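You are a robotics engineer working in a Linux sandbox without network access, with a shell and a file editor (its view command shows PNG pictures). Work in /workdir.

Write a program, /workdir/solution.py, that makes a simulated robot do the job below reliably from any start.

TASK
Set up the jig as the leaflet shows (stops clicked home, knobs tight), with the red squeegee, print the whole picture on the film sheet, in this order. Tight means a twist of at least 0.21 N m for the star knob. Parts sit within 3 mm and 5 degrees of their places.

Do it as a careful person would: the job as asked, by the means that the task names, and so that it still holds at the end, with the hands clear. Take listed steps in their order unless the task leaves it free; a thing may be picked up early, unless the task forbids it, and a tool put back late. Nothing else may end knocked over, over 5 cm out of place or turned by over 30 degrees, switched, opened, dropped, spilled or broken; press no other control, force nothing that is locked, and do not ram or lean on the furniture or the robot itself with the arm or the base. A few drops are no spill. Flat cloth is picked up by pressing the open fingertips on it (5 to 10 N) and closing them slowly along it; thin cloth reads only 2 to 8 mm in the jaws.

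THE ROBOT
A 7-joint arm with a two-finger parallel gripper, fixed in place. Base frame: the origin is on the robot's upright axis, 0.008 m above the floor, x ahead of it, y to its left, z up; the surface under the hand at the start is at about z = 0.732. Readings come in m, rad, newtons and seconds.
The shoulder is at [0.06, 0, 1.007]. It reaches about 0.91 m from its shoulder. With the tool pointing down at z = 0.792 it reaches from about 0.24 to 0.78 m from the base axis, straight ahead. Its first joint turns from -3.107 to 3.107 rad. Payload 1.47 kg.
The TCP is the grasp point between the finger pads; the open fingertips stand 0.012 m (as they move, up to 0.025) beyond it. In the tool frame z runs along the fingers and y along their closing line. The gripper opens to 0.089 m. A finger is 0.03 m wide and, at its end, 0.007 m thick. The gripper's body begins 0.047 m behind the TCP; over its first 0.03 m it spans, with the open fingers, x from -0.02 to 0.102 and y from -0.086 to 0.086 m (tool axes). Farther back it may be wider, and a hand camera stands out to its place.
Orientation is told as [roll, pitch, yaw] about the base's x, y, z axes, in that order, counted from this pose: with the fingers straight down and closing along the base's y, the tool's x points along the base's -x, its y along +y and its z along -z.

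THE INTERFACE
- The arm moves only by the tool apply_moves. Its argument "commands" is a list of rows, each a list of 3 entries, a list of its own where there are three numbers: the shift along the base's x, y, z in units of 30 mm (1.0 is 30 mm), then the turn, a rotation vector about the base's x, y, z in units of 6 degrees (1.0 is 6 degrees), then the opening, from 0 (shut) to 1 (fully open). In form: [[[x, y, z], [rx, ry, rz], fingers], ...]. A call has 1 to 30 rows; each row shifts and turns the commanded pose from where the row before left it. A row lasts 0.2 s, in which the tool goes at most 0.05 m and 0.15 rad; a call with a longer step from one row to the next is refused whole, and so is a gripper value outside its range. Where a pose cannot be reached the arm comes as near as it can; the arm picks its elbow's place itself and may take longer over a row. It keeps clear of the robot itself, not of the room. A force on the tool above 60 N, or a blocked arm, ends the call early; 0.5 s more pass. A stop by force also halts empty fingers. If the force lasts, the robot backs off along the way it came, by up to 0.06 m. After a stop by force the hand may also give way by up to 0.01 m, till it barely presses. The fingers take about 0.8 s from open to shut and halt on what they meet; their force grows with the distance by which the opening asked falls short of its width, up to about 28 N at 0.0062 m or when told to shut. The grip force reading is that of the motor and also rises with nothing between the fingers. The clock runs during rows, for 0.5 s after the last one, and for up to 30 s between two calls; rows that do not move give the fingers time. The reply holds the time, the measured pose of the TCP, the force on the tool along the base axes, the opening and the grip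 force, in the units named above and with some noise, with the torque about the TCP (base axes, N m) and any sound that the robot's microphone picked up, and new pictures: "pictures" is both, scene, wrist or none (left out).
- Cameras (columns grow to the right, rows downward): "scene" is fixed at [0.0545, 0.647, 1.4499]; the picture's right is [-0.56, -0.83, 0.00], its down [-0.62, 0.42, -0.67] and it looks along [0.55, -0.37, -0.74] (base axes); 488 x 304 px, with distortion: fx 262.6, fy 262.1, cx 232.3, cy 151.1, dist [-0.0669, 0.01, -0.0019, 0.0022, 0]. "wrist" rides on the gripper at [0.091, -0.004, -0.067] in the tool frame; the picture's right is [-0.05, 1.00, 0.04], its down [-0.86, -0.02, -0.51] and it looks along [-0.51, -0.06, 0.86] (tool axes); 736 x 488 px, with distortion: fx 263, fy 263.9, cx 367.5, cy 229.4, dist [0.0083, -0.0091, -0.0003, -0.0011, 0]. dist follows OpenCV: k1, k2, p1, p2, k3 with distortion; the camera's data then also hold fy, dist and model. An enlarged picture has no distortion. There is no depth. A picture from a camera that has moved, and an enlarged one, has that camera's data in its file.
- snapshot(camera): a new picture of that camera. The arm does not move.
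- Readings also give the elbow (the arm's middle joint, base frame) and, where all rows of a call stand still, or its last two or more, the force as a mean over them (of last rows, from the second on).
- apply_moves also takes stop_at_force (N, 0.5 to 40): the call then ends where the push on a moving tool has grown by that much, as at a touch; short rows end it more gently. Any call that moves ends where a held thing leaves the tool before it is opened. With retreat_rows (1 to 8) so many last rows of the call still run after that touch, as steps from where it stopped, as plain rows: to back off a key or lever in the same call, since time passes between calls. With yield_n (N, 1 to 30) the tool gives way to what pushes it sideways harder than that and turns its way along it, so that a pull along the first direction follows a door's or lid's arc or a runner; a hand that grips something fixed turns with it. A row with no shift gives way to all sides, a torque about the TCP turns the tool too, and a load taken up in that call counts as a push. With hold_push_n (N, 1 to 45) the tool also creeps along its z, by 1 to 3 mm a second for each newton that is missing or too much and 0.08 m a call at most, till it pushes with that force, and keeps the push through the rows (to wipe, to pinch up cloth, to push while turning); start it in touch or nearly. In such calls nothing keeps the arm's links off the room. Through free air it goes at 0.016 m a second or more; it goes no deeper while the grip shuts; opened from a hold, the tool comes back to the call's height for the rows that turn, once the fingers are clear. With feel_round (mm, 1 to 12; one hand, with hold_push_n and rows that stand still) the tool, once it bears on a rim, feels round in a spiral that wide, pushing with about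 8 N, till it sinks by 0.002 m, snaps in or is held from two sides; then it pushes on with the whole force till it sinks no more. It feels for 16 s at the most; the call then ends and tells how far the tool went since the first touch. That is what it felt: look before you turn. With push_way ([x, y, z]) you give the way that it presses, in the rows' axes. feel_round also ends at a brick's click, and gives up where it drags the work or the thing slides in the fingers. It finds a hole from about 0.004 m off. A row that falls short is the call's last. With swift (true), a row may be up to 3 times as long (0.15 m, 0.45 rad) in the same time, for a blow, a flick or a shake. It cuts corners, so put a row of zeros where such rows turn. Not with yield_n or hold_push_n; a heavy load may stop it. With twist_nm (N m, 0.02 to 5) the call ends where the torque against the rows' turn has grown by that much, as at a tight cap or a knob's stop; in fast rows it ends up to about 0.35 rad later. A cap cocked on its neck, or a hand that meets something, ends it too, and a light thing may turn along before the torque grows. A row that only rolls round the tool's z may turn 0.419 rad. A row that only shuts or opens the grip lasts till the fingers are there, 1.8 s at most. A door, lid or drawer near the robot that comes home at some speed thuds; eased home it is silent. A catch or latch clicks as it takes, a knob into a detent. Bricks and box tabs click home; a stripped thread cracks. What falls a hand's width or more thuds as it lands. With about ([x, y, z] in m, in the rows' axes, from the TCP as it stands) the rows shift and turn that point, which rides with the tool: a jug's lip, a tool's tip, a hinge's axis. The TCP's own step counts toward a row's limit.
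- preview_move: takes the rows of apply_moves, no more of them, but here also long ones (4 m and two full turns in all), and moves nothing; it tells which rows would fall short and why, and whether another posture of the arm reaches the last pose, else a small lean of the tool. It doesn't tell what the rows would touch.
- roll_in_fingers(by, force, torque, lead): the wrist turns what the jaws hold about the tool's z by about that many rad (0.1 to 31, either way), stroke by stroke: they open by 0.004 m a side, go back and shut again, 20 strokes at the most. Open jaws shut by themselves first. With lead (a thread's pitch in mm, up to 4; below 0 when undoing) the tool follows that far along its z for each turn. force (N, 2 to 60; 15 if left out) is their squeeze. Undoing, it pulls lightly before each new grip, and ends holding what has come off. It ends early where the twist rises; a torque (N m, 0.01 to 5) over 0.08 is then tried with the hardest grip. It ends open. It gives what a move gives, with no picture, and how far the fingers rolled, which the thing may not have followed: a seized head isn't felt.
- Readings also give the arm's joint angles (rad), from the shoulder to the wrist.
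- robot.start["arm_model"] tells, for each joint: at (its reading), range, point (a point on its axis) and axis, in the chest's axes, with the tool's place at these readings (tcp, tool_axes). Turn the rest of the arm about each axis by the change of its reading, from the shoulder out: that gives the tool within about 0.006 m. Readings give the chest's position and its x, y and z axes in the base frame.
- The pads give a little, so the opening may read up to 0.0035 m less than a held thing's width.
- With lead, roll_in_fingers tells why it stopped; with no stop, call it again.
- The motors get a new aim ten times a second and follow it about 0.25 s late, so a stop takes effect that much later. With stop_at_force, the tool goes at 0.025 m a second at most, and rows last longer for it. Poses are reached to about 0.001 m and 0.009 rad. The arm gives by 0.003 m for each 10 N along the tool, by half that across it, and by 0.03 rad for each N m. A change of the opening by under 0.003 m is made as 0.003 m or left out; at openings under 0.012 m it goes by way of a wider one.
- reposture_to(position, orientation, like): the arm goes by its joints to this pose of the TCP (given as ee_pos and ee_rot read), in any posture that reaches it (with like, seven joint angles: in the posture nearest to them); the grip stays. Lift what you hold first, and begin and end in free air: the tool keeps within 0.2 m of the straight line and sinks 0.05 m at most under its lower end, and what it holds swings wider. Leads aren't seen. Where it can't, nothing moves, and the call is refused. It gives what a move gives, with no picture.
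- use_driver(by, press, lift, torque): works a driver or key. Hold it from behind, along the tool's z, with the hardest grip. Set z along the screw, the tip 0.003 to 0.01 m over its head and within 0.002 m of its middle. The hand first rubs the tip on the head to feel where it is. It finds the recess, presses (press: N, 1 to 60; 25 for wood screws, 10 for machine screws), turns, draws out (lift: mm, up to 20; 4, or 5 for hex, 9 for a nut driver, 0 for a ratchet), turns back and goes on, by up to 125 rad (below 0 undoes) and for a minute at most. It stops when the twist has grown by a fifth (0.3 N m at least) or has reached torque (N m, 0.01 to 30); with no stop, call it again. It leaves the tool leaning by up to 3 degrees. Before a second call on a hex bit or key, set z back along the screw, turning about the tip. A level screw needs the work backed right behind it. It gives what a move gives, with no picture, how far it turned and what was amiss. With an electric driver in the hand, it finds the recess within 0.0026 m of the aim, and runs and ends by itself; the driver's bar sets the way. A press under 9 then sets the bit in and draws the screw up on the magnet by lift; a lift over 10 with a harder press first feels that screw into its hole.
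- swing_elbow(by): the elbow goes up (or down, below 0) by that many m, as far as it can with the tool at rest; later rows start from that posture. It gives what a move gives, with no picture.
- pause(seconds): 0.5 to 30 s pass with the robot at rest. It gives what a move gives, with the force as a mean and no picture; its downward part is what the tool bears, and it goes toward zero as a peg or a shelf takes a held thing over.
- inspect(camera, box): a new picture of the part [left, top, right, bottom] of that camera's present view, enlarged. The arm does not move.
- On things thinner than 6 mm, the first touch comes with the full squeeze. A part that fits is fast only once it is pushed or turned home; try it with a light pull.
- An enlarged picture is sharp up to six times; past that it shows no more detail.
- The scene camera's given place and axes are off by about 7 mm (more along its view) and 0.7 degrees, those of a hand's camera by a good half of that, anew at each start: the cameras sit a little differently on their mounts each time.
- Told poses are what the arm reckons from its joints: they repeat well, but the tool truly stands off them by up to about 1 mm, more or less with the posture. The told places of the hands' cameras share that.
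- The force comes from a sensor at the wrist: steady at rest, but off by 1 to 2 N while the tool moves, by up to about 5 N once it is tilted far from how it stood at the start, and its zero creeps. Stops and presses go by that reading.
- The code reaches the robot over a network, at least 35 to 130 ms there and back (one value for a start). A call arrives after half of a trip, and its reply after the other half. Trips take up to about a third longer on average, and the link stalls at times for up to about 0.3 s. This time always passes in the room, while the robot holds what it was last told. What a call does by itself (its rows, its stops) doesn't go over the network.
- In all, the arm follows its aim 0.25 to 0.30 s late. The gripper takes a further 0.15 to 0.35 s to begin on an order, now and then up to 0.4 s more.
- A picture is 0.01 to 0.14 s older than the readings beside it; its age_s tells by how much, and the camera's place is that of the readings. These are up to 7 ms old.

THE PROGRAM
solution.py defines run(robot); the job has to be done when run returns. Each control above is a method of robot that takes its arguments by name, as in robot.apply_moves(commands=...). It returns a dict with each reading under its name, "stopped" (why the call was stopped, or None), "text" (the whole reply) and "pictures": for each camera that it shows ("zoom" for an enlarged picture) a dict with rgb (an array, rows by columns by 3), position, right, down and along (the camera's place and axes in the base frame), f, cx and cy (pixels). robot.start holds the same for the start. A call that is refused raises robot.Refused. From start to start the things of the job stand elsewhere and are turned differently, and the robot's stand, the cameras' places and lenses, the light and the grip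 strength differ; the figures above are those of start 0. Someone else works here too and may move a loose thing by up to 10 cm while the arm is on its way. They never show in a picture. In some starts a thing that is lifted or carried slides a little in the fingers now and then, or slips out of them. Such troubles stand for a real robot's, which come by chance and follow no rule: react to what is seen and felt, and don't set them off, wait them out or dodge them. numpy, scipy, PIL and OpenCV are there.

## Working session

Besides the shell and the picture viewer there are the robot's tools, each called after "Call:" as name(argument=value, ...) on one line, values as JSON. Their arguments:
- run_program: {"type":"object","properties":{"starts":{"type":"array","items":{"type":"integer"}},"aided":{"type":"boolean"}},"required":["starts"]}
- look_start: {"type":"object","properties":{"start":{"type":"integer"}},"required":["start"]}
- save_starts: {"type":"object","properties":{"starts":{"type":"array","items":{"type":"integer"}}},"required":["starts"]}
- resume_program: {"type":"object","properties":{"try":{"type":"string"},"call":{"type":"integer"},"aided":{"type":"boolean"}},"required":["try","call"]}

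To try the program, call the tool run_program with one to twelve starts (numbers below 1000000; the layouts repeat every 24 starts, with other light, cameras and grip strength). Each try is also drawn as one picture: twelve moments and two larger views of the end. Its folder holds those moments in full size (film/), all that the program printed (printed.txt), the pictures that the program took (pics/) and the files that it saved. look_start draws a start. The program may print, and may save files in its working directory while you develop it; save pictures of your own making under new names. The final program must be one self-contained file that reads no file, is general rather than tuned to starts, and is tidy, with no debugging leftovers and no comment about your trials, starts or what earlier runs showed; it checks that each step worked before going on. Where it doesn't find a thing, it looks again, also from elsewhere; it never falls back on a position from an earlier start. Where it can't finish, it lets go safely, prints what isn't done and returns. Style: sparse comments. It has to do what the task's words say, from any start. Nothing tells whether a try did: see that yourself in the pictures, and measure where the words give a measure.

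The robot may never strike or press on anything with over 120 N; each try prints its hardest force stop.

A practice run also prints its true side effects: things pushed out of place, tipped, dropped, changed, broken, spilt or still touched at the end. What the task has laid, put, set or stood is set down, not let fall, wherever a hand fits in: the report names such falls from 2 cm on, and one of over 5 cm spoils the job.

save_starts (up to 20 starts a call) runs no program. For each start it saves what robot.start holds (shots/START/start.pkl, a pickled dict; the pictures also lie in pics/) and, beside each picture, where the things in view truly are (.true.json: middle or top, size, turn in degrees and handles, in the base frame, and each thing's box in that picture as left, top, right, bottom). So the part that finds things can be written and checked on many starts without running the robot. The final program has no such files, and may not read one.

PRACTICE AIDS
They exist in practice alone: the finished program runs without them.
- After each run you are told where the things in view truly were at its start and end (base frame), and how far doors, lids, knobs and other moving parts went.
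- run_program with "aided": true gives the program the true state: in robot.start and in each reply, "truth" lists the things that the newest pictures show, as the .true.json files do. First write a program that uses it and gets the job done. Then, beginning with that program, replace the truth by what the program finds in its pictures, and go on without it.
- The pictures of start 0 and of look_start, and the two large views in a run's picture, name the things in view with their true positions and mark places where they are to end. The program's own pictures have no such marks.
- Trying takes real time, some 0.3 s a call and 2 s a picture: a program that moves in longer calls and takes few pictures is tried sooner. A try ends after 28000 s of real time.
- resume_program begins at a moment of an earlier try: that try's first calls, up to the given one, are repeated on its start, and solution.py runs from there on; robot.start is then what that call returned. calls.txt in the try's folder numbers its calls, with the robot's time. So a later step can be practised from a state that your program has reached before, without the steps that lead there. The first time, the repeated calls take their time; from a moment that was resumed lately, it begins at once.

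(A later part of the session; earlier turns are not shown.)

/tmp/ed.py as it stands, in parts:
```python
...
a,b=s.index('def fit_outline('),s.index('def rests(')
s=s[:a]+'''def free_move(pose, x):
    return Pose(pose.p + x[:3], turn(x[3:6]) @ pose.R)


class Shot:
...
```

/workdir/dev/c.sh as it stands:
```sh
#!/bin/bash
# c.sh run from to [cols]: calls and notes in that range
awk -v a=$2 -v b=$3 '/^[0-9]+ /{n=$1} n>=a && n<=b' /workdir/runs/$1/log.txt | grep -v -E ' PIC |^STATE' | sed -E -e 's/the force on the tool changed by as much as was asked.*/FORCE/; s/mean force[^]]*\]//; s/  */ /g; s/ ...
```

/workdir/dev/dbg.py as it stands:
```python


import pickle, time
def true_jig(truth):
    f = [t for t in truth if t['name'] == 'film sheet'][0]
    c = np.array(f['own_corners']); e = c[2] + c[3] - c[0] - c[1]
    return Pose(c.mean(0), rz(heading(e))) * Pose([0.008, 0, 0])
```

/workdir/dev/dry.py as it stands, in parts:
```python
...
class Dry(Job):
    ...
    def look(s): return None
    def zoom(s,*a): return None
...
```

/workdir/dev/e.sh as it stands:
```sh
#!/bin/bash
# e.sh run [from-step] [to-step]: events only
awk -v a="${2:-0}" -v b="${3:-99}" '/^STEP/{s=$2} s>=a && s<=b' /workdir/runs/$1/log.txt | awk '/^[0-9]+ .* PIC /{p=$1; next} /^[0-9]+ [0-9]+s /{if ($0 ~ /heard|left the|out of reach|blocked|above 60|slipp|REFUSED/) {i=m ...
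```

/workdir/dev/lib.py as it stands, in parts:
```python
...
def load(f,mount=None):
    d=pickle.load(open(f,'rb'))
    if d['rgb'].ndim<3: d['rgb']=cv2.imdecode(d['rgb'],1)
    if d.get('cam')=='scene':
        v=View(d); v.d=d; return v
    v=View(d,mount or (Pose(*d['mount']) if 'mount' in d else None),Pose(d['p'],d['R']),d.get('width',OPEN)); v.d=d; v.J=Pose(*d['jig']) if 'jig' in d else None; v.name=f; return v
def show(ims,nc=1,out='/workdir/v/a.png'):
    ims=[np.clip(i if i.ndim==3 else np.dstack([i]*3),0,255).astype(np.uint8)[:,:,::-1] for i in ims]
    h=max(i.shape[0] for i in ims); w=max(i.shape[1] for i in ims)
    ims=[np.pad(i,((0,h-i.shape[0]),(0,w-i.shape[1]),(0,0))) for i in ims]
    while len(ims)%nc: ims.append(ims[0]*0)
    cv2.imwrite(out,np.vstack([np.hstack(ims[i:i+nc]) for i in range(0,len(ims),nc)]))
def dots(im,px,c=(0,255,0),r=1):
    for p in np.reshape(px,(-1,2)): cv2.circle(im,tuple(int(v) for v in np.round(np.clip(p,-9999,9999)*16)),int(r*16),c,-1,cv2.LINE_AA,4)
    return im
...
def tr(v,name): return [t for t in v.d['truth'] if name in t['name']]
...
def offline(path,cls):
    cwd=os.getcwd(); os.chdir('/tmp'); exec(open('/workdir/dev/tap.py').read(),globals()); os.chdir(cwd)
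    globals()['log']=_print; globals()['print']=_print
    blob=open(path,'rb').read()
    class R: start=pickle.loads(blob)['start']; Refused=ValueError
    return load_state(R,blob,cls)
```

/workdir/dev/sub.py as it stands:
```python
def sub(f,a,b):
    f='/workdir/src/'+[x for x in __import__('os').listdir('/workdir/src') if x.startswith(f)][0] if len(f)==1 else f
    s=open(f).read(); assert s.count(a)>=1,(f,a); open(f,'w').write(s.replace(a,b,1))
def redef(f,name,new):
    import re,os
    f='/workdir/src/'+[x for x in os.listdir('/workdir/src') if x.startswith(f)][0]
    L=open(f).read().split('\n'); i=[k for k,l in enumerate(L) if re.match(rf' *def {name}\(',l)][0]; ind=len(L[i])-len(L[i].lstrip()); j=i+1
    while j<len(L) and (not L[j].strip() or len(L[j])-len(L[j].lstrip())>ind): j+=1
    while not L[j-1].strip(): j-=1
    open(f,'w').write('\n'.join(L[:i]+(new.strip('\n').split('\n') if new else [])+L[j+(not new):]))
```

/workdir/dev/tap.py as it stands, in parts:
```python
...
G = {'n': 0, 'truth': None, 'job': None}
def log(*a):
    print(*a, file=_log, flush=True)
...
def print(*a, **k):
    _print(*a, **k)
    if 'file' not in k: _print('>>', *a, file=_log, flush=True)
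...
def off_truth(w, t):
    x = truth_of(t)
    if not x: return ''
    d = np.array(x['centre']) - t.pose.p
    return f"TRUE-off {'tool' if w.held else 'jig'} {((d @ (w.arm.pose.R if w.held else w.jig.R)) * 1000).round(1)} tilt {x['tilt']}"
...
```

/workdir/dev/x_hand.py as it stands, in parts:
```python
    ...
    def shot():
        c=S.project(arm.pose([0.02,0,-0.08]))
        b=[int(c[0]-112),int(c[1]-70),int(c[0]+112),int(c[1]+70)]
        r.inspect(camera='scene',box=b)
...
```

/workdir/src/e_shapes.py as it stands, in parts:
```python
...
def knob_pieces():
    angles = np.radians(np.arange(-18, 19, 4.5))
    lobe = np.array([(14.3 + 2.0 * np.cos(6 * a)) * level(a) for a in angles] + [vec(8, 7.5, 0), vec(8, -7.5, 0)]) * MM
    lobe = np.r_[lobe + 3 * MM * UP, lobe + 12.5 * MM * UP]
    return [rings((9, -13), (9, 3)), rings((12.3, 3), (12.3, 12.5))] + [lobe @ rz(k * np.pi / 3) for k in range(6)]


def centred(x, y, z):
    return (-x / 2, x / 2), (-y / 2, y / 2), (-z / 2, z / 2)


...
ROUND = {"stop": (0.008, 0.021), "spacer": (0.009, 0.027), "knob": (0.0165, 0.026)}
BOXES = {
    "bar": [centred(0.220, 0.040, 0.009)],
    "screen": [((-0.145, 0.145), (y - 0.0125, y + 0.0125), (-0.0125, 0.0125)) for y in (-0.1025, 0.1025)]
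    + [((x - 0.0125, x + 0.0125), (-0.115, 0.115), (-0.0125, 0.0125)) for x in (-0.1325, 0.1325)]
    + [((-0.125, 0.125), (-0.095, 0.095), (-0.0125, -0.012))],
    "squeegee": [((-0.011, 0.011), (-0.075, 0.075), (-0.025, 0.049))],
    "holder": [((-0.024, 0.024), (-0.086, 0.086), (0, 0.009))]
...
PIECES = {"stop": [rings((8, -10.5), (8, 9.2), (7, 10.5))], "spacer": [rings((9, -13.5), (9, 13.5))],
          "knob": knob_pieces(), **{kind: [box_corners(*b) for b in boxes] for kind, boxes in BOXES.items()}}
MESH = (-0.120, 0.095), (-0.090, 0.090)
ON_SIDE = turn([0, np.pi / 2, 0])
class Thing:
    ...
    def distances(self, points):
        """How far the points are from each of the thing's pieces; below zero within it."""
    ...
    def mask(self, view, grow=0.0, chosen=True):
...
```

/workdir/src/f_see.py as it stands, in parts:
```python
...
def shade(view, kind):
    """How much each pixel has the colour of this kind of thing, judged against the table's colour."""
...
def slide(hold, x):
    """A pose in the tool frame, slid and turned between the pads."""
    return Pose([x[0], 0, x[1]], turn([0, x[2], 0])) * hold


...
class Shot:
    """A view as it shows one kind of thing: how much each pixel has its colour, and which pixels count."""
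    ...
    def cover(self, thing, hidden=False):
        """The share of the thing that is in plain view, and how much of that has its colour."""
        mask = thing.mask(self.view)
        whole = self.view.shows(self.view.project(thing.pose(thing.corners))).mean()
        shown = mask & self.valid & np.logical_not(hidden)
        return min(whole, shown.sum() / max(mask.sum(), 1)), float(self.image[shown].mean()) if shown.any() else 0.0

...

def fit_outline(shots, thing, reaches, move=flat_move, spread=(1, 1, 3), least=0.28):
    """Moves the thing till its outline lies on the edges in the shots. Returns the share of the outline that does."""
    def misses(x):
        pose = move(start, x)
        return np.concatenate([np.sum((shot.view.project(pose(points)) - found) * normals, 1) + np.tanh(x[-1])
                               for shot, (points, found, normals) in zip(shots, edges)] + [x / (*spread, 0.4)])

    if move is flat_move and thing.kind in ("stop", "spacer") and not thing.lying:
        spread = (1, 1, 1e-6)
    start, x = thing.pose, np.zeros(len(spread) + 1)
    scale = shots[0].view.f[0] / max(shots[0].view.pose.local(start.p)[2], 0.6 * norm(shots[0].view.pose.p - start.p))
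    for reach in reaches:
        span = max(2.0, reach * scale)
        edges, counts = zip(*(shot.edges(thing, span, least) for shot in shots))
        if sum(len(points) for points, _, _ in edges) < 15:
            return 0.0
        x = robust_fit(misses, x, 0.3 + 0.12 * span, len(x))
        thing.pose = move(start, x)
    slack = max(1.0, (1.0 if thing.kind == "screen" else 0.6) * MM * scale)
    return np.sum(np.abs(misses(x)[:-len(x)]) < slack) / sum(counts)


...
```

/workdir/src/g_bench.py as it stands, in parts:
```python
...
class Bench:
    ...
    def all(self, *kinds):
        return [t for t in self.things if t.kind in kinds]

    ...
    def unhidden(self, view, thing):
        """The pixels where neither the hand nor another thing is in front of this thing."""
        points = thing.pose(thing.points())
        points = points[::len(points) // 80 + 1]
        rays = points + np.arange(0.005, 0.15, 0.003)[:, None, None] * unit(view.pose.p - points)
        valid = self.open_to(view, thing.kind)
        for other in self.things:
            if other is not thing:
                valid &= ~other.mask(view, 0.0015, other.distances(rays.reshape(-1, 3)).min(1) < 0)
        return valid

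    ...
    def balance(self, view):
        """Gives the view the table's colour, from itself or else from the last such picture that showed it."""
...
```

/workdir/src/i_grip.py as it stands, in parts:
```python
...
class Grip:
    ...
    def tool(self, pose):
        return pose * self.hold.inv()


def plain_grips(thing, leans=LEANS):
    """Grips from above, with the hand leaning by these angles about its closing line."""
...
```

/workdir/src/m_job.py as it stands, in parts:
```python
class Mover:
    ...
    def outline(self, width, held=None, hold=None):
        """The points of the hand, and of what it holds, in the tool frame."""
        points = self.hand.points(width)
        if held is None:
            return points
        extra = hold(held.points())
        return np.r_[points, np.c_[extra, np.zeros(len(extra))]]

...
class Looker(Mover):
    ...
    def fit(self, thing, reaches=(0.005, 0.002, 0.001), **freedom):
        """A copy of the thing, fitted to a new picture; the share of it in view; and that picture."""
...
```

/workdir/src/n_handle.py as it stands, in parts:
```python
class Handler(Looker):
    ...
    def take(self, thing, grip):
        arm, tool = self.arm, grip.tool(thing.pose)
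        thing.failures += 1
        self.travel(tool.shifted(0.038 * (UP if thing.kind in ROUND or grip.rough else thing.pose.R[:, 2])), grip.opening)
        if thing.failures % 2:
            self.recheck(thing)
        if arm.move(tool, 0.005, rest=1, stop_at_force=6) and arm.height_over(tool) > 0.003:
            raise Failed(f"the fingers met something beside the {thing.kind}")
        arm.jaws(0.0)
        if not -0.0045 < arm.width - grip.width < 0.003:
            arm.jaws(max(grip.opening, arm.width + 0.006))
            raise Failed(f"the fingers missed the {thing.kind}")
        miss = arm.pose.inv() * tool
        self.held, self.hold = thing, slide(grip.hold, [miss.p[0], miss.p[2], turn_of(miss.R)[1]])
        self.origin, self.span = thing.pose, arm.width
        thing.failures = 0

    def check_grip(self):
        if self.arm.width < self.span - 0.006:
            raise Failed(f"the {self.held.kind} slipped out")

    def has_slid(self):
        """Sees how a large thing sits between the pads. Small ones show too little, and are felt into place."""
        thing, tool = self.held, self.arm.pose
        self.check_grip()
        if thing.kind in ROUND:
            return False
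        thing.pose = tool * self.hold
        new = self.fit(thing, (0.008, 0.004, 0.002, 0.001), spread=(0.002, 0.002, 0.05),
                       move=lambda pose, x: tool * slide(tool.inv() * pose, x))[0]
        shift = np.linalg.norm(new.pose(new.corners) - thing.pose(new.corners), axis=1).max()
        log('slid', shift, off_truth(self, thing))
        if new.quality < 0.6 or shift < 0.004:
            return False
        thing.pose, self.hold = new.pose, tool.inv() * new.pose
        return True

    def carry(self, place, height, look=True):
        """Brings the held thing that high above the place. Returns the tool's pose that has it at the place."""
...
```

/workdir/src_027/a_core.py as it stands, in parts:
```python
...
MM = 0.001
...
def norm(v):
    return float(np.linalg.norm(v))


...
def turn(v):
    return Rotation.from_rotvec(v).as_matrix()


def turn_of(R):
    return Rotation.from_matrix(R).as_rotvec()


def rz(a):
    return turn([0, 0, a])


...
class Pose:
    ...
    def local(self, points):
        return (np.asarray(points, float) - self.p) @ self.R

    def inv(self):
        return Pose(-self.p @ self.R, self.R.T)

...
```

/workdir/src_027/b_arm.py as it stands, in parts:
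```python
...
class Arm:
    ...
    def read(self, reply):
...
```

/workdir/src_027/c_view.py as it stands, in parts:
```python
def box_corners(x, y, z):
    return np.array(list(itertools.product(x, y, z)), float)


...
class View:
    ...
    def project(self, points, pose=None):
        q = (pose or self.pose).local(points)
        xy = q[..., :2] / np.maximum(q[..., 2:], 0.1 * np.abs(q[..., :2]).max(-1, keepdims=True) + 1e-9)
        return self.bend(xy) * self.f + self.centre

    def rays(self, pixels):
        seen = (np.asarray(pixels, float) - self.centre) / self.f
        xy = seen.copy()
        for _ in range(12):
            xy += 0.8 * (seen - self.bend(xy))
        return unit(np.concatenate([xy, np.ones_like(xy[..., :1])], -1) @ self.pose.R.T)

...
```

```bash
cd /workdir && dev/e.sh 035_start14 16 16 | head -30; echo; dev/e.sh 035_start18 16 16 | head -30
```

```text
 STEP 16 print
486 fit squeegee 0.0 0.55 [-1.8 545.8 0. ] 0.0 T jig [-0.1 -529.1 0.6] tilt 90
490 fit squeegee 0.0 0.57 [-1.6 309.6 0. ] 0.02 T jig [-0.4 -292.9 0.6] tilt 90
located squeegee 0.74 6 [142. -299. 37.] [0.04 -0. 1. ] T jig [1. -1.4 2.9] tilt 90
512 fit squeegee 0.31 0.79 [0.2 -1.3 0. ] 0.0 T jig [0.8 -0.1 2.9] tilt 90
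516 fit squeegee 0.65 0.82 [1.3 -1. 0. ] 0.0 T jig [-0.2 -0.4 2.9] tilt 90
bare 0.7486
523 fit squeegee 0.65 0.83 [0.3 -0.3 0. ] 0.0 T jig [-0.6 -0.2 2.9] tilt 90
532 fit squeegee 0.61 0.85 [0. 1. 0.8] 0.01 T tool [1.3 0.4 -1.7] tilt 89
slid 0.0018 T tool [0.3 0.4 -2.6] tilt 89
stroke 14.9 14.1 None
539 fit squeegee 0.72 0.85 [0. 1.3 -0.9] 0.0 T tool [1. -0.6 -4.2] tilt 90
slid 0.0016 T tool [-0.3 -0.6 -3.3] tilt 90
stroke 13.1 12.5 None
546 fit squeegee 0.52 0.85 [0.1 0.1 1.7] 0.01 T tool [-0.4 0.1 -1.5] tilt 92
slid 0.0021 T tool [-0.5 0.1 -3.2] tilt 92
slip_on 0.0003
slip_on 0.0003
bare 0.4239
sits squeegee 0.44 0.0015 T jig [-0.4 0.1 2.9] tilt 93
557 FAILED print_picture the squeegee is not back in its holder
565 fit squeegee 0.52 0.79 [1.1 1.3 0. ] 0.0 T jig [-0.3 0.3 2.9] tilt 93
569 fit squeegee 0.76 0.73 [0.3 0.5 0. ] 0.01 T jig [-0.6 -0.2 2.9] tilt 93
575 fit squeegee 0.52 0.85 [0. 0.3 1.1] 0.0 T tool [0.1 -0.2 -2.2] tilt 91
slid 0.0014 T tool [-0.2 -0.2 -3.3] tilt 91
slip_on 0.0003
bare 0.5283
sits squeegee 0.39 0.0011 T jig [-0. -0.3 2.9] tilt 92
585 FAILED print_picture the squeegee is not back in its holder
593 fit squeegee 0.49 0.79 [1.1 -0.3 0. ] 0.01 T jig [-0.3 -0.1 2.9] tilt 92

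 STEP 16 print
492 fit squeegee 0.0 0.54 [0. 0. 0.] 0.0 T jig [-6.4 2.9 0.7] tilt 90
496 fit squeegee 0.0 0.57 [0. 0. 0.] 0.0 T jig [-6.4 2.9 0.7] tilt 90
located squeegee 0.31 6 [161. -301. 84.] [0.89 -0.05 0.45] T jig [-15.8 1.6 -44.3] tilt 90
located squeegee 0.47 6 [146. -296. 33.] [-0.04 -0.05 1. ] T jig [-0.5 -3.3 6.6] tilt 90
located squeegee 0.21 6 [164. -258. 43.] [-0.42 0. 0.91] T jig [-18.5 -42.2 -3. ] tilt 90
located squeegee 0.58 6 [146. -299. 36.] [-0.01 -0. 1. ] T jig [-0.7 -0.4 3.2] tilt 90
575 fit squeegee 0.97 0.55 [-0.1 0.2 0. ] 0.0 T jig [-0.8 -0.6 3.2] tilt 90
bare 0.7216
582 fit squeegee 0.97 0.54 [0.1 0. 0. ] 0.0 T jig [-0.9 -0.6 3.2] tilt 90
586 fit squeegee 0.93 0.59 [-3.9 2.6 0. ] 0.0 T jig [-0.4 -5.2 3.2] tilt 90
592 fit squeegee 0.55 0.86 [-0.2 0.1 1.1] 0.01 T tool [1.1 0.3 -2.3] tilt 90
slid 0.0020 T tool [0.9 0.3 -3.4] tilt 90
stroke 13.7 12.8 None
599 fit squeegee 0.63 0.86 [0.1 -0.1 1.1] 0.01 T tool [1.1 -0.5 -1.7] tilt 90
slid 0.0021 T tool [1.2 -0.5 -2.7] tilt 90
stroke 13.4 13.1 None
606 fit squeegee 0.4 0.86 [-6.7 5.8 -8.5] 0.19 T tool [0.4 -0.2 1.3] tilt 88
slid 0.0270 T tool [-8.5 -0.2 9.8] tilt 88
slip_on 0.0354
slip_on 0.0328
606 FAILED print_picture the squeegee did not go on
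617 fit squeegee 0.35 0.85 [-11.3 9.7 -9. ] 0.28 T tool [3.8 -0.8 -0.1] tilt 88
slid 0.0381 T tool [-11.1 -0.8 8.9] tilt 88
625 fit squeegee 0.0 0.55 [-243.7 204.6 0. ] 0.02 T jig [5. -309. 26.2] tilt 90
629 fit squeegee 0.79 0.55 [-0.6 -0.5 0. ] 0.05 T jig [2. 9.1 26.2] tilt 90
638 fit squeegee 0.25 0.86 [-0.6 0.5 -1.3] 0.01 T tool [-8.8 0. -26.7] tilt 90
slid 0.0024 T tool [-9.5 0. -25.4] tilt 90
slip_on 9.9999e-05
bare 0.3623
```

```bash
cd /workdir && cat dev/pp.py; python3 dev/pp.py 035 3 620 12:518,529,538,574 18:492,606
```

```text
exec(open('/workdir/dev/lib.py').read())
# pp.py runno ncols width start:n,n-m ...
W=int(sys.argv[3]); out=[]
for a in sys.argv[4:]:
    s,ns=a.split(':')
    for f in sorted(glob.glob(f'/workdir/runs/{int(sys.argv[1]):03d}_start{s}/i*.pkl')):
        n=int(f[-8:-4])
        if any(int(x.split('-')[0])<=n<=int(x.split('-')[-1]) for x in ns.split(',')):
            im=load(f).rgb; im=cv2.resize(im,(W,int(W*im.shape[0]/im.shape[1])),interpolation=cv2.INTER_AREA); im=255*(im/255)**0.75
            im=np.ascontiguousarray(im.astype(np.uint8)); cv2.putText(im,f'{s}:{n}',(3,14),0,0.5,(255,255,0),1); out.append(im)
show(out,int(sys.argv[2]))
```

View /workdir/v/a.png

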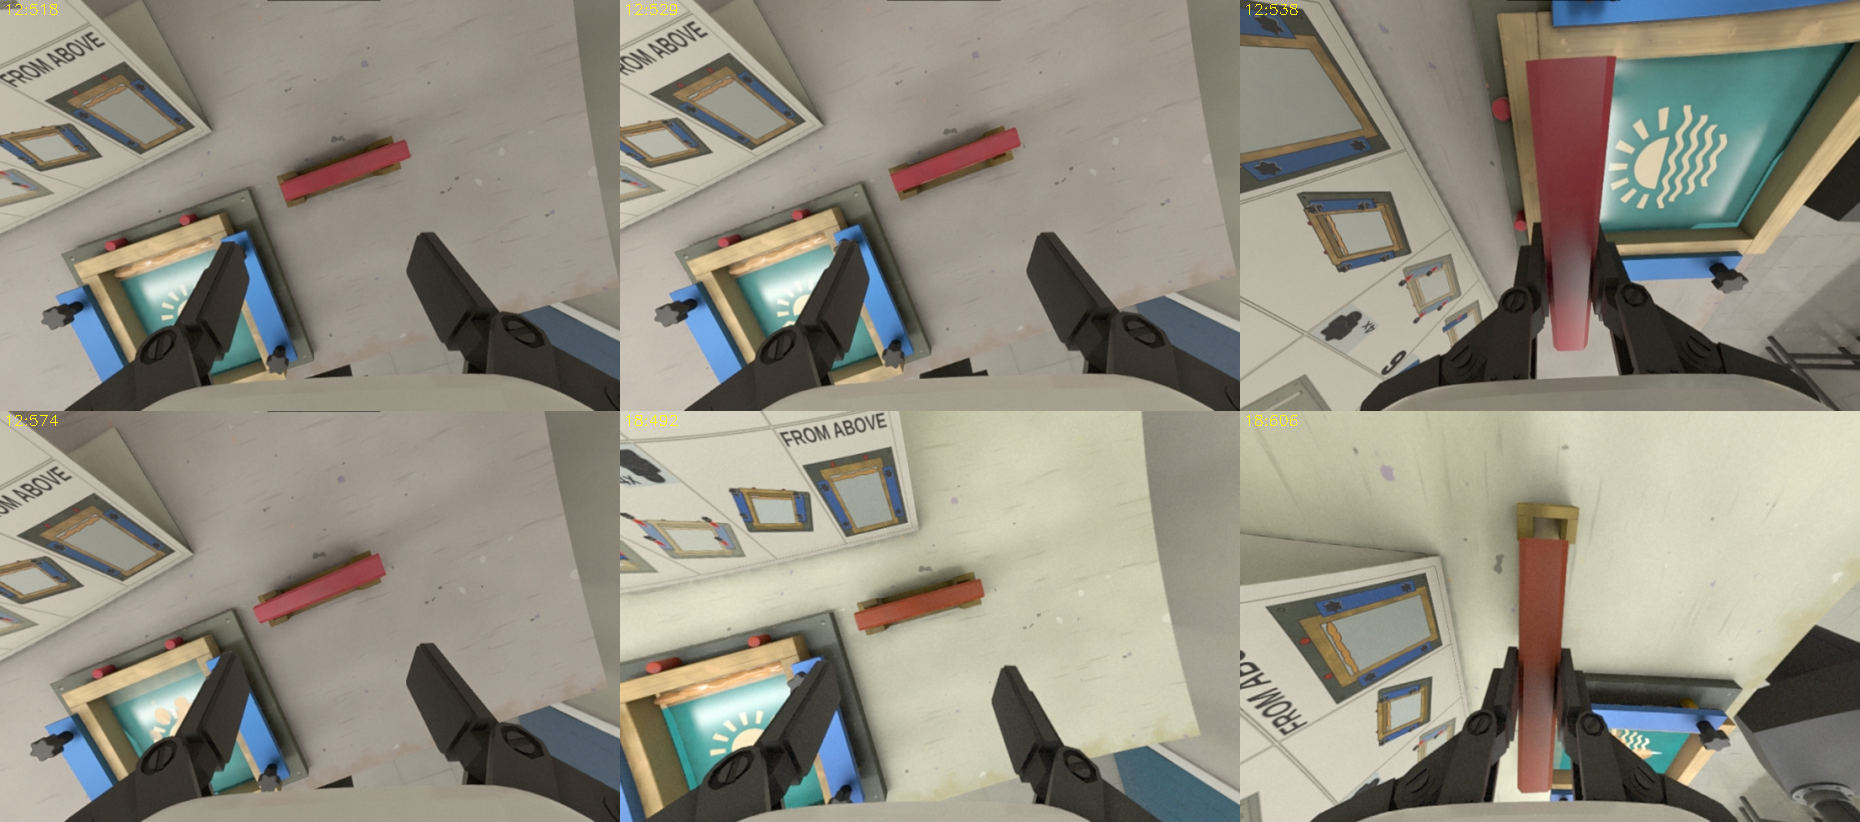

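```bash
cd /workdir && cat > /tmp/t.py <<'E'
exec(open('/workdir/dev/lib.py').read())
ims=[]
for s,n in ((12,538),(18,606),(18,492),(14,532)):
    w=offline(f'/workdir/runs/035_start{s}/s16.state',Job); v=w.bench.balance(load(f'/workdir/runs/035_start{s}/i{n:04d}.pkl'))
    t=tr(v,'squeegee')[0]; print({k:t[k] for k in t if k not in ('box',)})
    T=Thing('squeegee',Pose(t['centre'],rz(np.radians(t['yaw']+90))))
    im=np.dstack([shade(v,'squeegee')*255]*3); dots(im,v.project(T.pose(T.outline(v)[0])),(255,0,0)); ims.append(im)
show(ims,2)
E
python3 /tmp/t.py
```

```text
{'name': 'red squeegee', 'centre': [0.561, 0.126, 0.858], 'size': [0.15, 0.098, 0.022], 'yaw': -86.0, 'tilt': 90, 'foot_top_z': [0.809, 0.908]}
{'name': 'red squeegee', 'centre': [0.596, 0.346, 0.835], 'size': [0.15, 0.098, 0.022], 'yaw': -40.0, 'tilt': 88, 'foot_top_z': [0.769, 0.9]}
{'name': 'red squeegee', 'centre': [0.602, 0.339, 0.788], 'size': [0.15, 0.098, 0.022], 'yaw': -41.0, 'tilt': 90, 'foot_top_z': [0.739, 0.837]}
{'name': 'red squeegee', 'centre': [0.543, 0.126, 0.862], 'size': [0.15, 0.098, 0.022], 'yaw': -90.0, 'tilt': 89, 'foot_top_z': [0.813, 0.912]}
```

View /workdir/v/a.png

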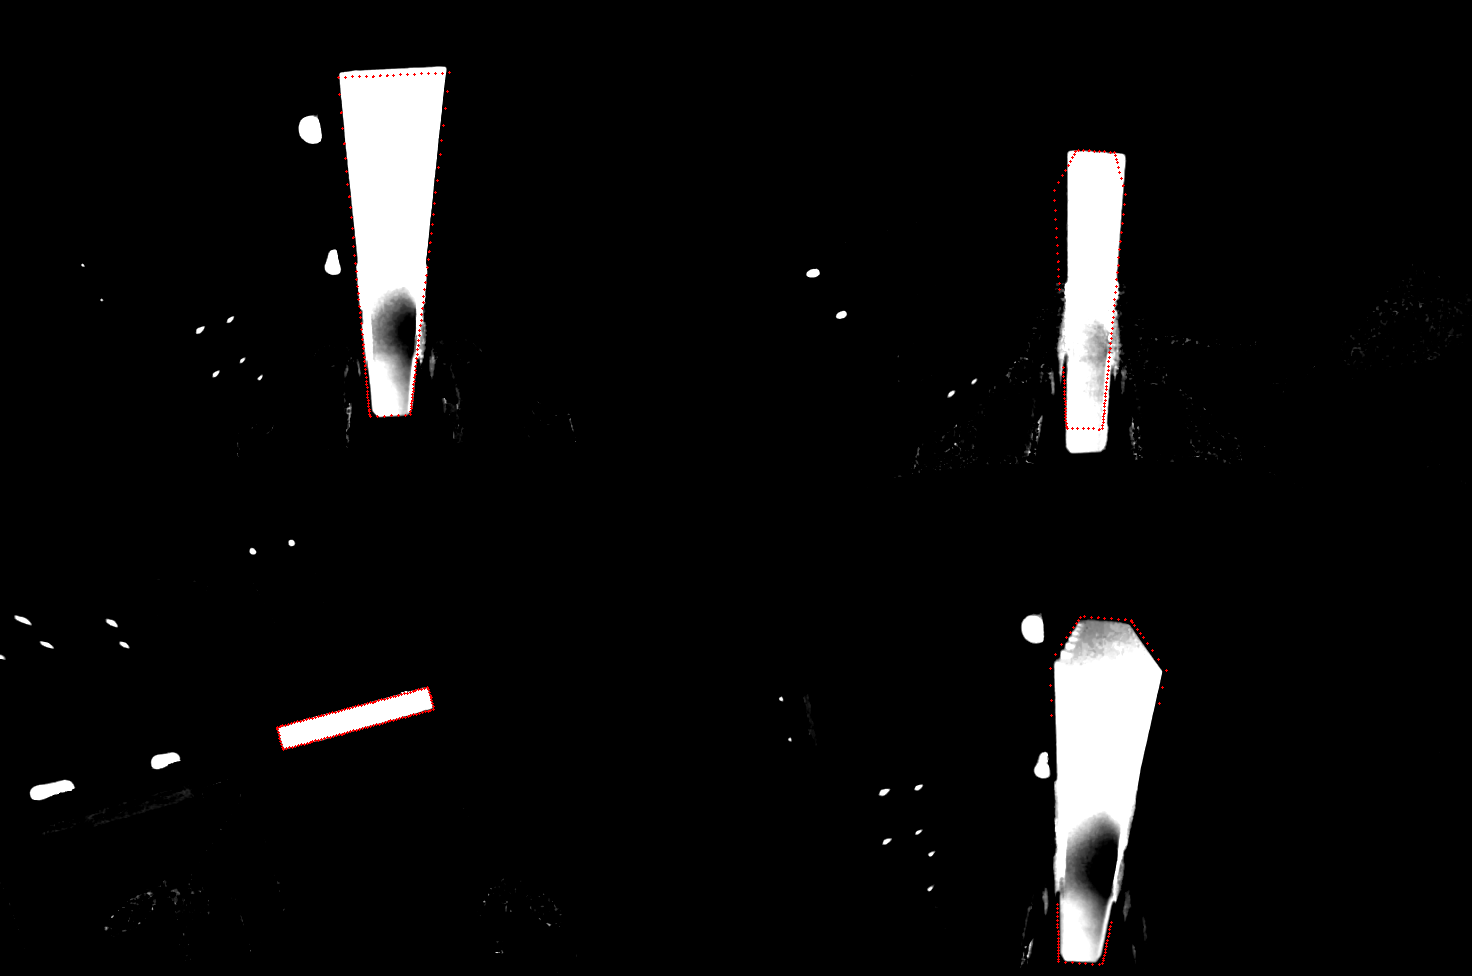

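```bash
cd /workdir && cat dev/sub.py && python3 - <<'E'
exec(open('dev/sub.py').read())
sub('e','''          "knob": knob_pieces(), **{kind: [box_corners(*b) for b in boxes] for kind, boxes in BOXES.items()}}
''','''          "knob": knob_pieces(), **{kind: [box_corners(*b) for b in boxes] for kind, boxes in BOXES.items()},
          "squeegee": [np.concatenate([box_corners((-x, x), (-0.075, 0.075), (-0.025, z)) for x, z in ((0.011, 0.046), (0.008, 0.049))])]}
''')
sub('e','''"squeegee": [((-0.011, 0.011), (-0.075, 0.075), (-0.025, 0.049))],''','''"squeegee": [((-0.011, 0.011), (-0.075, 0.075), (-0.025, 0.049)), centred(0.008, 0.15, 0.098)],''')
sub('f','''    slack = max(1.0, (1.0 if thing.kind == "screen" else 0.6) * MM * scale)
''','''    depths = np.concatenate([shot.view.pose.local(thing.pose(points))[:, 2] for shot, (points, _, _) in zip(shots, edges)])
    slack = np.maximum(1.0, (0.6 if thing.kind in ROUND else 0.9) * MM * shots[0].view.f[0] / np.maximum(depths, 0.04))
''')
sub('f','spread=(1, 1, 3), least=0.28):','spread=(0.015, 0.015, 3), least=0.28):')
sub('f','spread = (1, 1, 1e-6)','spread = (*spread[:2], 1e-6)')
sub('g','''            if other is not thing:
                valid &= ~other.mask(view, 0.0015, other.distances(rays.reshape(-1, 3)).min(1) < 0)''','''            if other is not thing and (thing.kind, other.kind) != ("squeegee", "holder"):
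                valid &= ~other.mask(view, 0.0015, other.distances(rays.reshape(-1, 3)).min(1)[:len(other.pieces)] < 0)''')
E
cat > /tmp/t.py <<'E'
exec(open('/workdir/dev/lib.py').read())
import re
for run in ('035_start12','035_start14','035_start16','035_start17','035_start18','035_start19'):
    w=offline(f'/workdir/runs/{run}/s16.state',Job); B=w.bench; n0=pickle.load(open(f'/workdir/runs/{run}/s16.state','rb'))['n']; sq=B.all('squeegee')[0]; p0=sq.pose
    V=[load(f) for f in sorted(glob.glob(f'/workdir/runs/{run}/i*.pkl')) if n0<int(f[-8:-4])<n0+125]
    print(run, off_truth(w,sq))
    k=0
    for v in V:
        if v.d['cam']!='wrist': continue
        B.balance(v); w.look=lambda:v; G['truth']=v.d['truth']; w.arm.pose=v.tool; w.arm.width=w.span=v.width
        if 'refit' in v.d['who'] and k==0: w.held=None; sq.pose=p0; w.fit(sq); k=1
        if 'has_slid' in v.d['who'] and k<5:
            k+=1; w.held=sq; g=min(plain_grips(sq),key=lambda g:norm(g.tool(sq.pose).R[2]-v.tool.R[2])); w.hold=g.hold; L=log; log=lambda *a:a[0]=='fit' and L(*a); w.has_slid(); log=L
E
python3 /tmp/t.py
```

```text
def sub(f,a,b):
    f='/workdir/src/'+[x for x in __import__('os').listdir('/workdir/src') if x.startswith(f)][0] if len(f)==1 else f
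    s=open(f).read(); assert s.count(a)>=1,(f,a); open(f,'w').write(s.replace(a,b,1))
def redef(f,name,new):
    import re,os
    f='/workdir/src/'+[x for x in os.listdir('/workdir/src') if x.startswith(f)][0]
    L=open(f).read().split('\n'); i=[k for k,l in enumerate(L) if re.match(rf' *def {name}\(',l)][0]; ind=len(L[i])-len(L[i].lstrip()); j=i+1
    while j<len(L) and (not L[j].strip() or len(L[j])-len(L[j].lstrip())>ind): j+=1
    while not L[j-1].strip(): j-=1
    open(f,'w').write('\n'.join(L[:i]+(new.strip('\n').split('\n') if new else [])+L[j+(not new):]))
035_start12 TRUE-off jig [ -0.3 -37.9  -0.3] tilt 90
fit squeegee 0.64 1.0 [-0.5 -0.3  0. ] 0.0 TRUE-off jig [  0.2 -37.6  -0.3] tilt 90
fit squeegee 0.75 0.87 [ 0.2 -3.2 -1.4] 0.01 TRUE-off tool [ 5.4 -0.5 -1.2] tilt 90
fit squeegee 0.58 0.87 [ 0.3 -4.  -0.5] 0.02 TRUE-off tool [ 5.3 -0.8 -0.2] tilt 90
fit squeegee 0.78 0.87 [ 0.2 -3.2 -1.5] 0.0 TRUE-off tool [ 5.2 -0.9 -1.7] tilt 89
fit squeegee 0.69 0.87 [ 0.3 -4.   0. ] 0.01 TRUE-off tool [ 5.  -0.7 -0.8] tilt 90
035_start14 TRUE-off jig [-1.4 16.7  0.6] tilt 90
fit squeegee 0.38 1.0 [0.9 1.7 0. ] 0.0 TRUE-off jig [-3.2 15.   0.6] tilt 90
fit squeegee 0.83 0.87 [0.  1.4 1.5] 0.0 TRUE-off tool [ 1.4  0.4 -0.7] tilt 89
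fit squeegee 0.86 0.87 [0.  1.4 1.5] 0.0 TRUE-off tool [ 0.9 -0.6 -1.4] tilt 90
fit squeegee 0.9 0.86 [0.1 0.2 2.5] 0.01 TRUE-off tool [-0.6  0.1 -0.4] tilt 92
fit squeegee 0.89 0.86 [0.1 0.4 1.5] 0.01 TRUE-off tool [-0.1 -0.2 -1. ] tilt 91
035_start16 TRUE-off jig [-0.9 -0.6 -0.6] tilt 90
fit squeegee 0.92 1.0 [-0.2 -0.7  0. ] 0.0 TRUE-off jig [-0.6  0.1 -0.6] tilt 90
fit squeegee 0.91 0.85 [ 0. -1.  0.] 0.0 TRUE-off tool [ 0.7 -0.1 -0. ] tilt 90
fit squeegee 0.9 0.85 [ 0.  -1.2  1.1] 0.0 TRUE-off tool [ 1.2 -0.6  0.5] tilt 90
fit squeegee 0.89 0.85 [ 0.  -0.4  1.9] 0.0 TRUE-off tool [ 0.9 -0.6  0.9] tilt 90
035_start17 TRUE-off jig [ 1.5  0.2 -0.3] tilt 90
fit squeegee 0.92 1.0 [1.8 1.6 0. ] 0.0 TRUE-off jig [-0.9  0.5 -0.3] tilt 90
fit squeegee 0.91 0.69 [ 0.1 -0.   1.3] 0.01 TRUE-off tool [ 0.1 -0.2  1.3] tilt 90
fit squeegee 0.93 0.69 [ 0.1 -0.1  0.6] 0.01 TRUE-off tool [ 0.2 -0.2  0.5] tilt 90
fit squeegee 0.94 0.69 [-0.4  0.3 -2.1] 0.02 TRUE-off tool [ 0.9  0.1 -2.1] tilt 90
fit squeegee 0.94 0.81 [-0.2  0.2 -2. ] 0.01 TRUE-off tool [ 0.6 -0.4 -1.8] tilt 90
035_start18 TRUE-off jig [-6.4  2.9  0.7] tilt 90
fit squeegee 0.0 1.0 [0. 0. 0.] 0.0 TRUE-off jig [-6.4  2.9  0.7] tilt 90
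fit squeegee 0.9 0.87 [-0.2  0.2  1.8] 0.0 TRUE-off tool [ 0.8  0.3 -1. ] tilt 90
fit squeegee 0.89 0.87 [-0.2  0.1  1.9] 0.0 TRUE-off tool [ 1.  -0.5 -0.2] tilt 90
fit squeegee 0.6 0.87 [-6.1  5.3 -7.8] 0.17 TRUE-off tool [-0.7 -0.2  2.6] tilt 88
035_start19 TRUE-off jig [-4.1 -3.9  0.3] tilt 90
fit squeegee 0.94 1.0 [-0.7 -5.2  0. ] 0.02 TRUE-off jig [-0.2 -0.4  0.3] tilt 90
fit squeegee 0.86 0.86 [-0.2  0.2 -0.9] 0.02 TRUE-off tool [ 1.1 -0.1 -1.5] tilt 90
fit squeegee 0.88 0.85 [-0.2  0.3  0.2] 0.01 TRUE-off tool [ 1.2 -0.1 -0.2] tilt 90
fit squeegee 0.89 0.85 [-0.   0.  -1.6] 0.0 TRUE-off tool [ 0.9 -0.2 -0.3] tilt 90
```

```bash
cd /workdir && python3 - <<'E'
exec(open('dev/sub.py').read())
sub('n','self.fit(thing, (0.008, 0.004, 0.002, 0.001), spread=(0.002, 0.002, 0.05),','self.fit(thing, (0.02, 0.01, 0.004, 0.002, 0.001), spread=(0.002, 0.002, 0.05),')
E
python3 /tmp/t.py | grep -A5 "start12\|start18" ; dev/c.sh 035_start18 599 610
```

```text
035_start12 TRUE-off jig [ -0.3 -37.9  -0.3] tilt 90
fit squeegee 0.64 1.0 [-0.5 -0.3  0. ] 0.0 TRUE-off jig [  0.2 -37.6  -0.3] tilt 90
fit squeegee 0.92 0.87 [ 0.7 -9.2 -0.2] 0.01 TRUE-off tool [-0.6 -0.5 -0. ] tilt 90
fit squeegee 0.66 0.87 [ 0.5 -6.  -0. ] 0.01 TRUE-off tool [ 3.3 -0.8  0.2] tilt 90
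fit squeegee 0.78 0.87 [ 0.2 -3.2 -1.5] 0.0 TRUE-off tool [ 5.2 -0.9 -1.7] tilt 89
fit squeegee 0.71 0.87 [ 0.2 -3.6 -0.1] 0.01 TRUE-off tool [ 5.4 -0.7 -0.9] tilt 90
--
035_start18 TRUE-off jig [-6.4  2.9  0.7] tilt 90
fit squeegee 0.0 1.0 [0. 0. 0.] 0.0 TRUE-off jig [-6.4  2.9  0.7] tilt 90
fit squeegee 0.9 0.87 [-0.3  0.2  1.8] 0.0 TRUE-off tool [ 0.9  0.3 -1. ] tilt 90
fit squeegee 0.89 0.87 [-0.1  0.1  1.7] 0.0 TRUE-off tool [ 1.  -0.5 -0.3] tilt 90
fit squeegee 0.59 0.87 [-6.3  5.5 -7.9] 0.17 TRUE-off tool [-0.5 -0.2  2.6] tilt 88
035_start19 TRUE-off jig [-4.1 -3.9  0.3] tilt 90
fit squeegee 0.63 0.86 [0.1 -0.1 1.1] 0.01 T tool [1.1 -0.5 -1.7] tilt 90
slid 0.0021 T tool [1.2 -0.5 -2.7] tilt 90
600 1584s stroke/press n13 stop_at=5 p [108.6 -0.1 93.5] F [-0.3 -0.6 -1.8] w22.0 g27.6 stopped in row 13: FORCE
601 1587s stroke n8 hold_pu=13.0 p [111. 0.6 93.2] F [-1.9 -0.6 10.9] w22.0 g27.5 
602 1593s stroke n29 hold_pu=13.4 p [-77.7 0.6 93.6] F [1.7 -1.2 11.4] w22.0 g28.3
stroke 13.4 13.1 None
603 1595s stroke/rise n6 p [-83.6 -0.1 129.7] F [-0.3 -0.9 -1.8] w22.0 g28.3 
604 1598s carry/travel/glide reposture_to p [145.2 -299.9 138.5] F [-0.3 -0.4 -1.7] w22.0 g27.6
605 1599s carry/travel/climb n2 p [145.9 -299.4 139.1] F [-0.6 -0.8 -2.] w22.0 g27.8 
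fit squeegee 0.4 0.86 [-6.7 5.8 -8.5] 0.19 T tool [0.4 -0.2 1.3] tilt 88
slid 0.0270 T tool [-8.5 -0.2 9.8] tilt 88
607 1601s slip_on/press n18 stop_at=4 p [145.6 -299.3 121.4] F [-0.6 -0.5 -1.6] w22.0 g27.9 stopped in row 7: FORCE
608 1613s slip_on/push n3 hold_pu=6 feel_ro=4 p [142.3 -307. 114.6] F [-0.5 -1. -0.5] w22.0 g27.6 the tool went since the first touch: [0.0029, -0.0077, -0.0062] stopped in row 3: it sank and bears again, or is held from
slip_on 0.0354
609 1630s slip_on/push n3 hold_pu=12 feel_ro=7 p [138.2 -309.6 112.] F [3.4 -4.9 5.9] w22.0 g27.9 the tool went since the first touch: [-0.0021, -0.0039, -0.0014]
slip_on 0.0328
FAILED print_picture the squeegee did not go on
```

```bash
cd /workdir && python3 - <<'E'
exec(open('dev/sub.py').read())
redef('f','slide','''def slide(hold, change):
    """A pose in the tool frame, after as much of the change as the pads allow."""
    return Pose(change.p * (1, 0, 1), turn(turn_of(change.R) * (0, 1, 0))) * hold
''')
sub('n','''        miss = arm.pose.inv() * tool
        self.held, self.hold = thing, slide(grip.hold, [miss.p[0], miss.p[2], turn_of(miss.R)[1]])
''','''        self.held, self.hold = thing, slide(grip.hold, arm.pose.inv() * tool)
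''')
redef('n','has_slid','''    def has_slid(self):
        """Sees how a large thing sits between the pads. Small ones show too little, and are felt into place."""
        thing, tool = self.held, self.arm.pose
        self.check_grip()
        if thing.kind in ROUND:
            return False
        thing.pose = tool * self.hold
        new = self.fit(thing, (0.02, 0.01, 0.004, 0.002, 0.001), spread=(0.002, 0.0003, 0.002, 0.003, 0.05, 0.003),
                       move=lambda _, x: tool * Pose(x[:3], turn(x[3:6])) * self.hold)[0]
        hold = slide(self.hold, tool.inv() * new.pose * self.hold.inv())
        shift = np.linalg.norm(hold(thing.corners) - self.hold(thing.corners), axis=1).max()
        log('slid', shift, off_truth(self, thing))
        if new.quality < 0.6 or shift < 0.004:
            return False
        thing.pose, self.hold = tool * hold, hold
        return True
''')
E
python3 /tmp/t.py | grep tool
```

```text
fit squeegee 0.91 0.87 [ 0.6 -9.4  0.2] 0.01 TRUE-off tool [-0.8 -0.6  0.3] tilt 90
fit squeegee 0.75 0.87 [-0.3 -3.4 -1.4] 0.01 TRUE-off tool [ 6.  -1.3 -1.2] tilt 90
fit squeegee 0.78 0.87 [ 0.2 -2.8 -1.4] 0.01 TRUE-off tool [ 5.5 -1.  -1.6] tilt 89
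fit squeegee 0.75 0.87 [-0.  -2.9 -0.6] 0.01 TRUE-off tool [ 6.1 -0.9 -1.4] tilt 90
fit squeegee 0.83 0.87 [-0.2  1.2  1.7] 0.01 TRUE-off tool [ 1.3  0.2 -0.5] tilt 89
fit squeegee 0.85 0.87 [0.2 1.4 1.8] 0.01 TRUE-off tool [ 0.8 -0.4 -1. ] tilt 90
fit squeegee 0.91 0.86 [-0.3  0.2  2.4] 0.01 TRUE-off tool [-0.6 -0.3 -0.4] tilt 92
fit squeegee 0.89 0.86 [-0.1  0.3  1.5] 0.01 TRUE-off tool [-0.2 -0.4 -0.9] tilt 91
fit squeegee 0.91 0.85 [ 0.3 -0.7  0.6] 0.01 TRUE-off tool [ 0.4 -0.4  0.6] tilt 90
fit squeegee 0.9 0.85 [ 0.1 -1.2  1.1] 0.0 TRUE-off tool [ 1.2 -0.6  0.4] tilt 90
fit squeegee 0.89 0.85 [ 0.  -0.4  1.9] 0.0 TRUE-off tool [ 0.8 -0.6  1. ] tilt 90
fit squeegee 0.92 0.69 [0.2 0.3 0.2] 0.01 TRUE-off tool [0.2 0.1 0.1] tilt 90
fit squeegee 0.93 0.69 [0.1 0.1 0. ] 0.01 TRUE-off tool [ 0.3 -0.  -0. ] tilt 90
fit squeegee 0.93 0.69 [-0.2 -0.2 -0.2] 0.02 TRUE-off tool [ 0.5 -0.2 -0.2] tilt 90
fit squeegee 0.93 0.81 [-0.2 -0.2 -0.5] 0.02 TRUE-off tool [ 0.4 -0.7 -0.3] tilt 90
fit squeegee 0.9 0.87 [-0.3  0.1  1.8] 0.0 TRUE-off tool [ 0.8  0.2 -0.9] tilt 90
fit squeegee 0.89 0.87 [-0.2 -0.   1.7] 0.0 TRUE-off tool [ 1.  -0.7 -0.4] tilt 90
fit squeegee 0.94 0.87 [-6.6  5.1 -9.9] 0.22 TRUE-off tool [-0.5 -0.7  0.5] tilt 88
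fit squeegee 0.87 0.86 [-0.5 -0.2  0.3] 0.0 TRUE-off tool [ 1.  -0.7 -0.4] tilt 90
fit squeegee 0.88 0.85 [-0.5 -0.   0.5] 0.0 TRUE-off tool [ 1.1 -0.5  0.2] tilt 90
fit squeegee 0.89 0.85 [-0.2 -0.  -1.7] 0.0 TRUE-off tool [ 1.  -0.4 -0.4] tilt 90
```

```bash
cd /workdir && sed -i 's/self.fit(thing, (0.02, 0.01, 0.004, 0.002, 0.001), spread/self.fit(thing, (0.04, 0.02, 0.01, 0.004, 0.002), spread/' src/n_handle.py && python3 /tmp/t.py | grep tool | cut -c14-100 | awk 'NR<6 || NR>15'; cat > /tmp/t2.py <<'E'
exec(open('/workdir/dev/lib.py').read())
# all has_slid pictures of bars and screens, started from the true hold perturbed by a slide
rng=np.random.default_rng(0); res={}
for run in sorted(glob.glob('/workdir/runs/035_*')):
    if not os.path.exists(run+'/s4.state'): continue
    w=offline(run+'/s4.state',Job); B=w.bench; log=lambda *a:0
    for f in sorted(glob.glob(run+'/i*.pkl')):
        d=pickle.load(open(f,'rb'))
        if 'has_slid' not in d['who'] or 'print' in d['who'] or 'let_go' in d['who']: continue
        v=B.balance(load(f)); kind='screen' if 'screen' in d['who'] else 'bar'
        if not tr(v,kind): continue
        t=min(tr(v,kind),key=lambda t:norm(t['centre']-v.tool.p)); th=B.all(kind)[0]
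        yaw=np.radians(t['yaw']+90); yaw-=np.pi*round((yaw-w.jig.yaw)/np.pi)
        true=v.tool.inv()*Pose(t['centre'],rz(yaw)); w.look=lambda:v; w.arm.pose=v.tool; w.arm.width=w.span=v.width; w.held=th; out=[]
        for dx,dz,a in ((0,0,0),(0,-.007,0),(.007,0,0),(0,-.005,.2),(0,-.005,-.2)):
            w.hold=slide(true,Pose([dx,0,dz],turn([0,a,0]))); r=w.has_slid(); out.append(f'{int(r)}:{np.abs(w.hold(th.corners)-true(th.corners)).max()*1000:.0f}')
        print(run[-2:],kind,*out)
E
python3 /tmp/t2.py
```

```text
0.91 0.87 [ 0.6 -9.4  0.2] 0.01 TRUE-off tool [-0.8 -0.6  0.3] tilt 90
0.92 0.87 [ 0.3 -9.3  0.2] 0.01 TRUE-off tool [ 0.  -1.1  0.3] tilt 90
0.91 0.87 [ 0.8 -9.3  0.3] 0.01 TRUE-off tool [-1.  -0.8  0. ] tilt 89
0.92 0.87 [ 0.6 -9.6  1.1] 0.0 TRUE-off tool [-0.7 -0.7  0.3] tilt 90
0.83 0.87 [-0.2  1.2  1.7] 0.01 TRUE-off tool [ 1.2  0.2 -0.5] tilt 89
0.9 0.87 [-0.2  0.1  1.8] 0.0 TRUE-off tool [ 0.8  0.2 -0.9] tilt 90
0.89 0.87 [-0.2 -0.   1.7] 0.0 TRUE-off tool [ 1.  -0.7 -0.3] tilt 90
0.94 0.87 [ -6.7   5.1 -10. ] 0.22 TRUE-off tool [-0.4 -0.8  0.4] tilt 88
0.75 0.86 [-8.   8.8 -2.6] 0.02 TRUE-off tool [12.8 -0.6 -3.3] tilt 90
0.88 0.85 [-0.5 -0.   0.6] 0.0 TRUE-off tool [ 1.1 -0.5  0.2] tilt 90
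0.89 0.85 [-0.2 -0.  -1.7] 0.0 TRUE-off tool [ 1.  -0.4 -0.4] tilt 90Traceback (most recent call last):
  File "/tmp/t2.py", line 12, in <module>
    t=min(tr(v,kind),key=lambda t:norm(t['centre']-v.tool.p)); th=B.all(kind)[0]
                                                                  ~~~~~~~~~~~^^^
IndexError: list index out of range
```

```bash
cd /workdir && python3 - <<'E'
exec(open('dev/sub.py').read())
redef('m','fit','''    def fit(self, thing, farthest=0.005, **freedom):
        """A copy of the thing, fitted to a new picture; the share of it in view; and that picture."""
        view = self.zoom(thing.pose.p, 0.035) if thing.kind in ROUND else self.look()
        shot, fits = Shot(view, thing.kind, self.bench.unhidden(view, thing)), []
        reaches = [0.005, 0.002, 0.001]
        while reaches[0] <= farthest and not any(fit.quality > 0.85 for fit in fits):
            fits.append(Thing(thing.kind, thing.pose))
            fits[-1].quality = fit_outline([shot], fits[-1], reaches, **freedom)
            reaches.insert(0, 2 * reaches[0])
        new = max(fits, key=lambda fit: fit.quality)
        if thing.kind != "screen":
            new.quality = min(new.quality, shot.cover(new)[1])
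        log('fit', thing.kind, round(new.quality, 2), round(shot.cover(thing)[0], 2), ((new.pose.p - thing.pose.p) * 1000).round(1), round(norm(turn_of(new.pose.R @ thing.pose.R.T)), 2), off_truth(self, new))
        return new, shot.cover(thing)[0], view
''')
sub('n','self.fit(thing, (0.04, 0.02, 0.01, 0.004, 0.002), spread','self.fit(thing, 0.04, spread')
E
python3 /tmp/t.py | grep tool | cut -c14-100 | awk 'NR<6 || NR>15'; sed -i "s/th=B.all(kind)\[0\]/th=(B.all(kind)+[Thing(kind,Pose())])[0]/" /tmp/t2.py; python3 /tmp/t2.py
```

```text
0.91 0.87 [ 0.6 -9.4  0.2] 0.01 TRUE-off tool [-0.8 -0.6  0.3] tilt 90
0.92 0.87 [ 0.3 -9.3  0.2] 0.01 TRUE-off tool [ 0.  -1.1  0.3] tilt 90
0.91 0.87 [ 0.8 -9.3  0.3] 0.01 TRUE-off tool [-1.  -0.8  0. ] tilt 89
0.92 0.87 [ 0.6 -9.6  1.1] 0.0 TRUE-off tool [-0.7 -0.7  0.3] tilt 90
0.83 0.87 [-0.2  1.2  1.7] 0.0 TRUE-off tool [ 1.3  0.2 -0.5] tilt 89
0.9 0.87 [-0.3  0.1  1.8] 0.0 TRUE-off tool [ 0.8  0.2 -0.9] tilt 90
0.89 0.87 [-0.2 -0.   1.7] 0.0 TRUE-off tool [ 1.  -0.7 -0.4] tilt 90
0.89 0.87 [ -6.8   5.2 -10. ] 0.22 TRUE-off tool [-0.3 -0.7  0.5] tilt 88
0.87 0.86 [-0.5 -0.2  0.3] 0.0 TRUE-off tool [ 1.  -0.7 -0.4] tilt 90
0.88 0.85 [-0.5 -0.   0.5] 0.0 TRUE-off tool [ 1.1 -0.5  0.2] tilt 90
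0.89 0.85 [-0.2 -0.  -1.7] 0.0 TRUE-off tool [ 1.  -0.4 -0.4] tilt 90
12 screen 0:0 1:1 1:1 1:1 1:1
12 bar 0:0 1:10 1:5 1:11 0:27
12 bar 0:0 1:13 0:7 1:14 0:27
14 screen 0:0 1:2 1:5 1:1 1:2
14 bar 0:0 0:7 0:7 0:27 0:27
14 bar 0:0 0:7 0:7 0:27 0:27
15 screen 0:0 1:2 1:2 1:2 1:3
16 screen 0:0 1:2 1:1 1:2 1:2
16 bar 0:0 1:1 1:4 1:1 1:2
16 bar 1:5 0:7 0:7 0:28 0:27
17 screen 0:0 1:1 1:1 1:1 1:1
17 bar 0:0 1:3 1:4 1:3 1:2
17 bar 0:0 1:9 1:7 1:6 1:10
18 screen 0:0 1:2 1:4 0:32 1:2
18 bar 0:0 0:7 0:7 0:27 0:27
18 bar 0:0 0:7 0:7 0:27 0:27
19 screen 0:0 1:2 1:2 1:2 1:2
19 bar 0:0 0:7 0:7 0:27 0:27
19 bar 0:0 0:7 0:7 0:26 0:24
```

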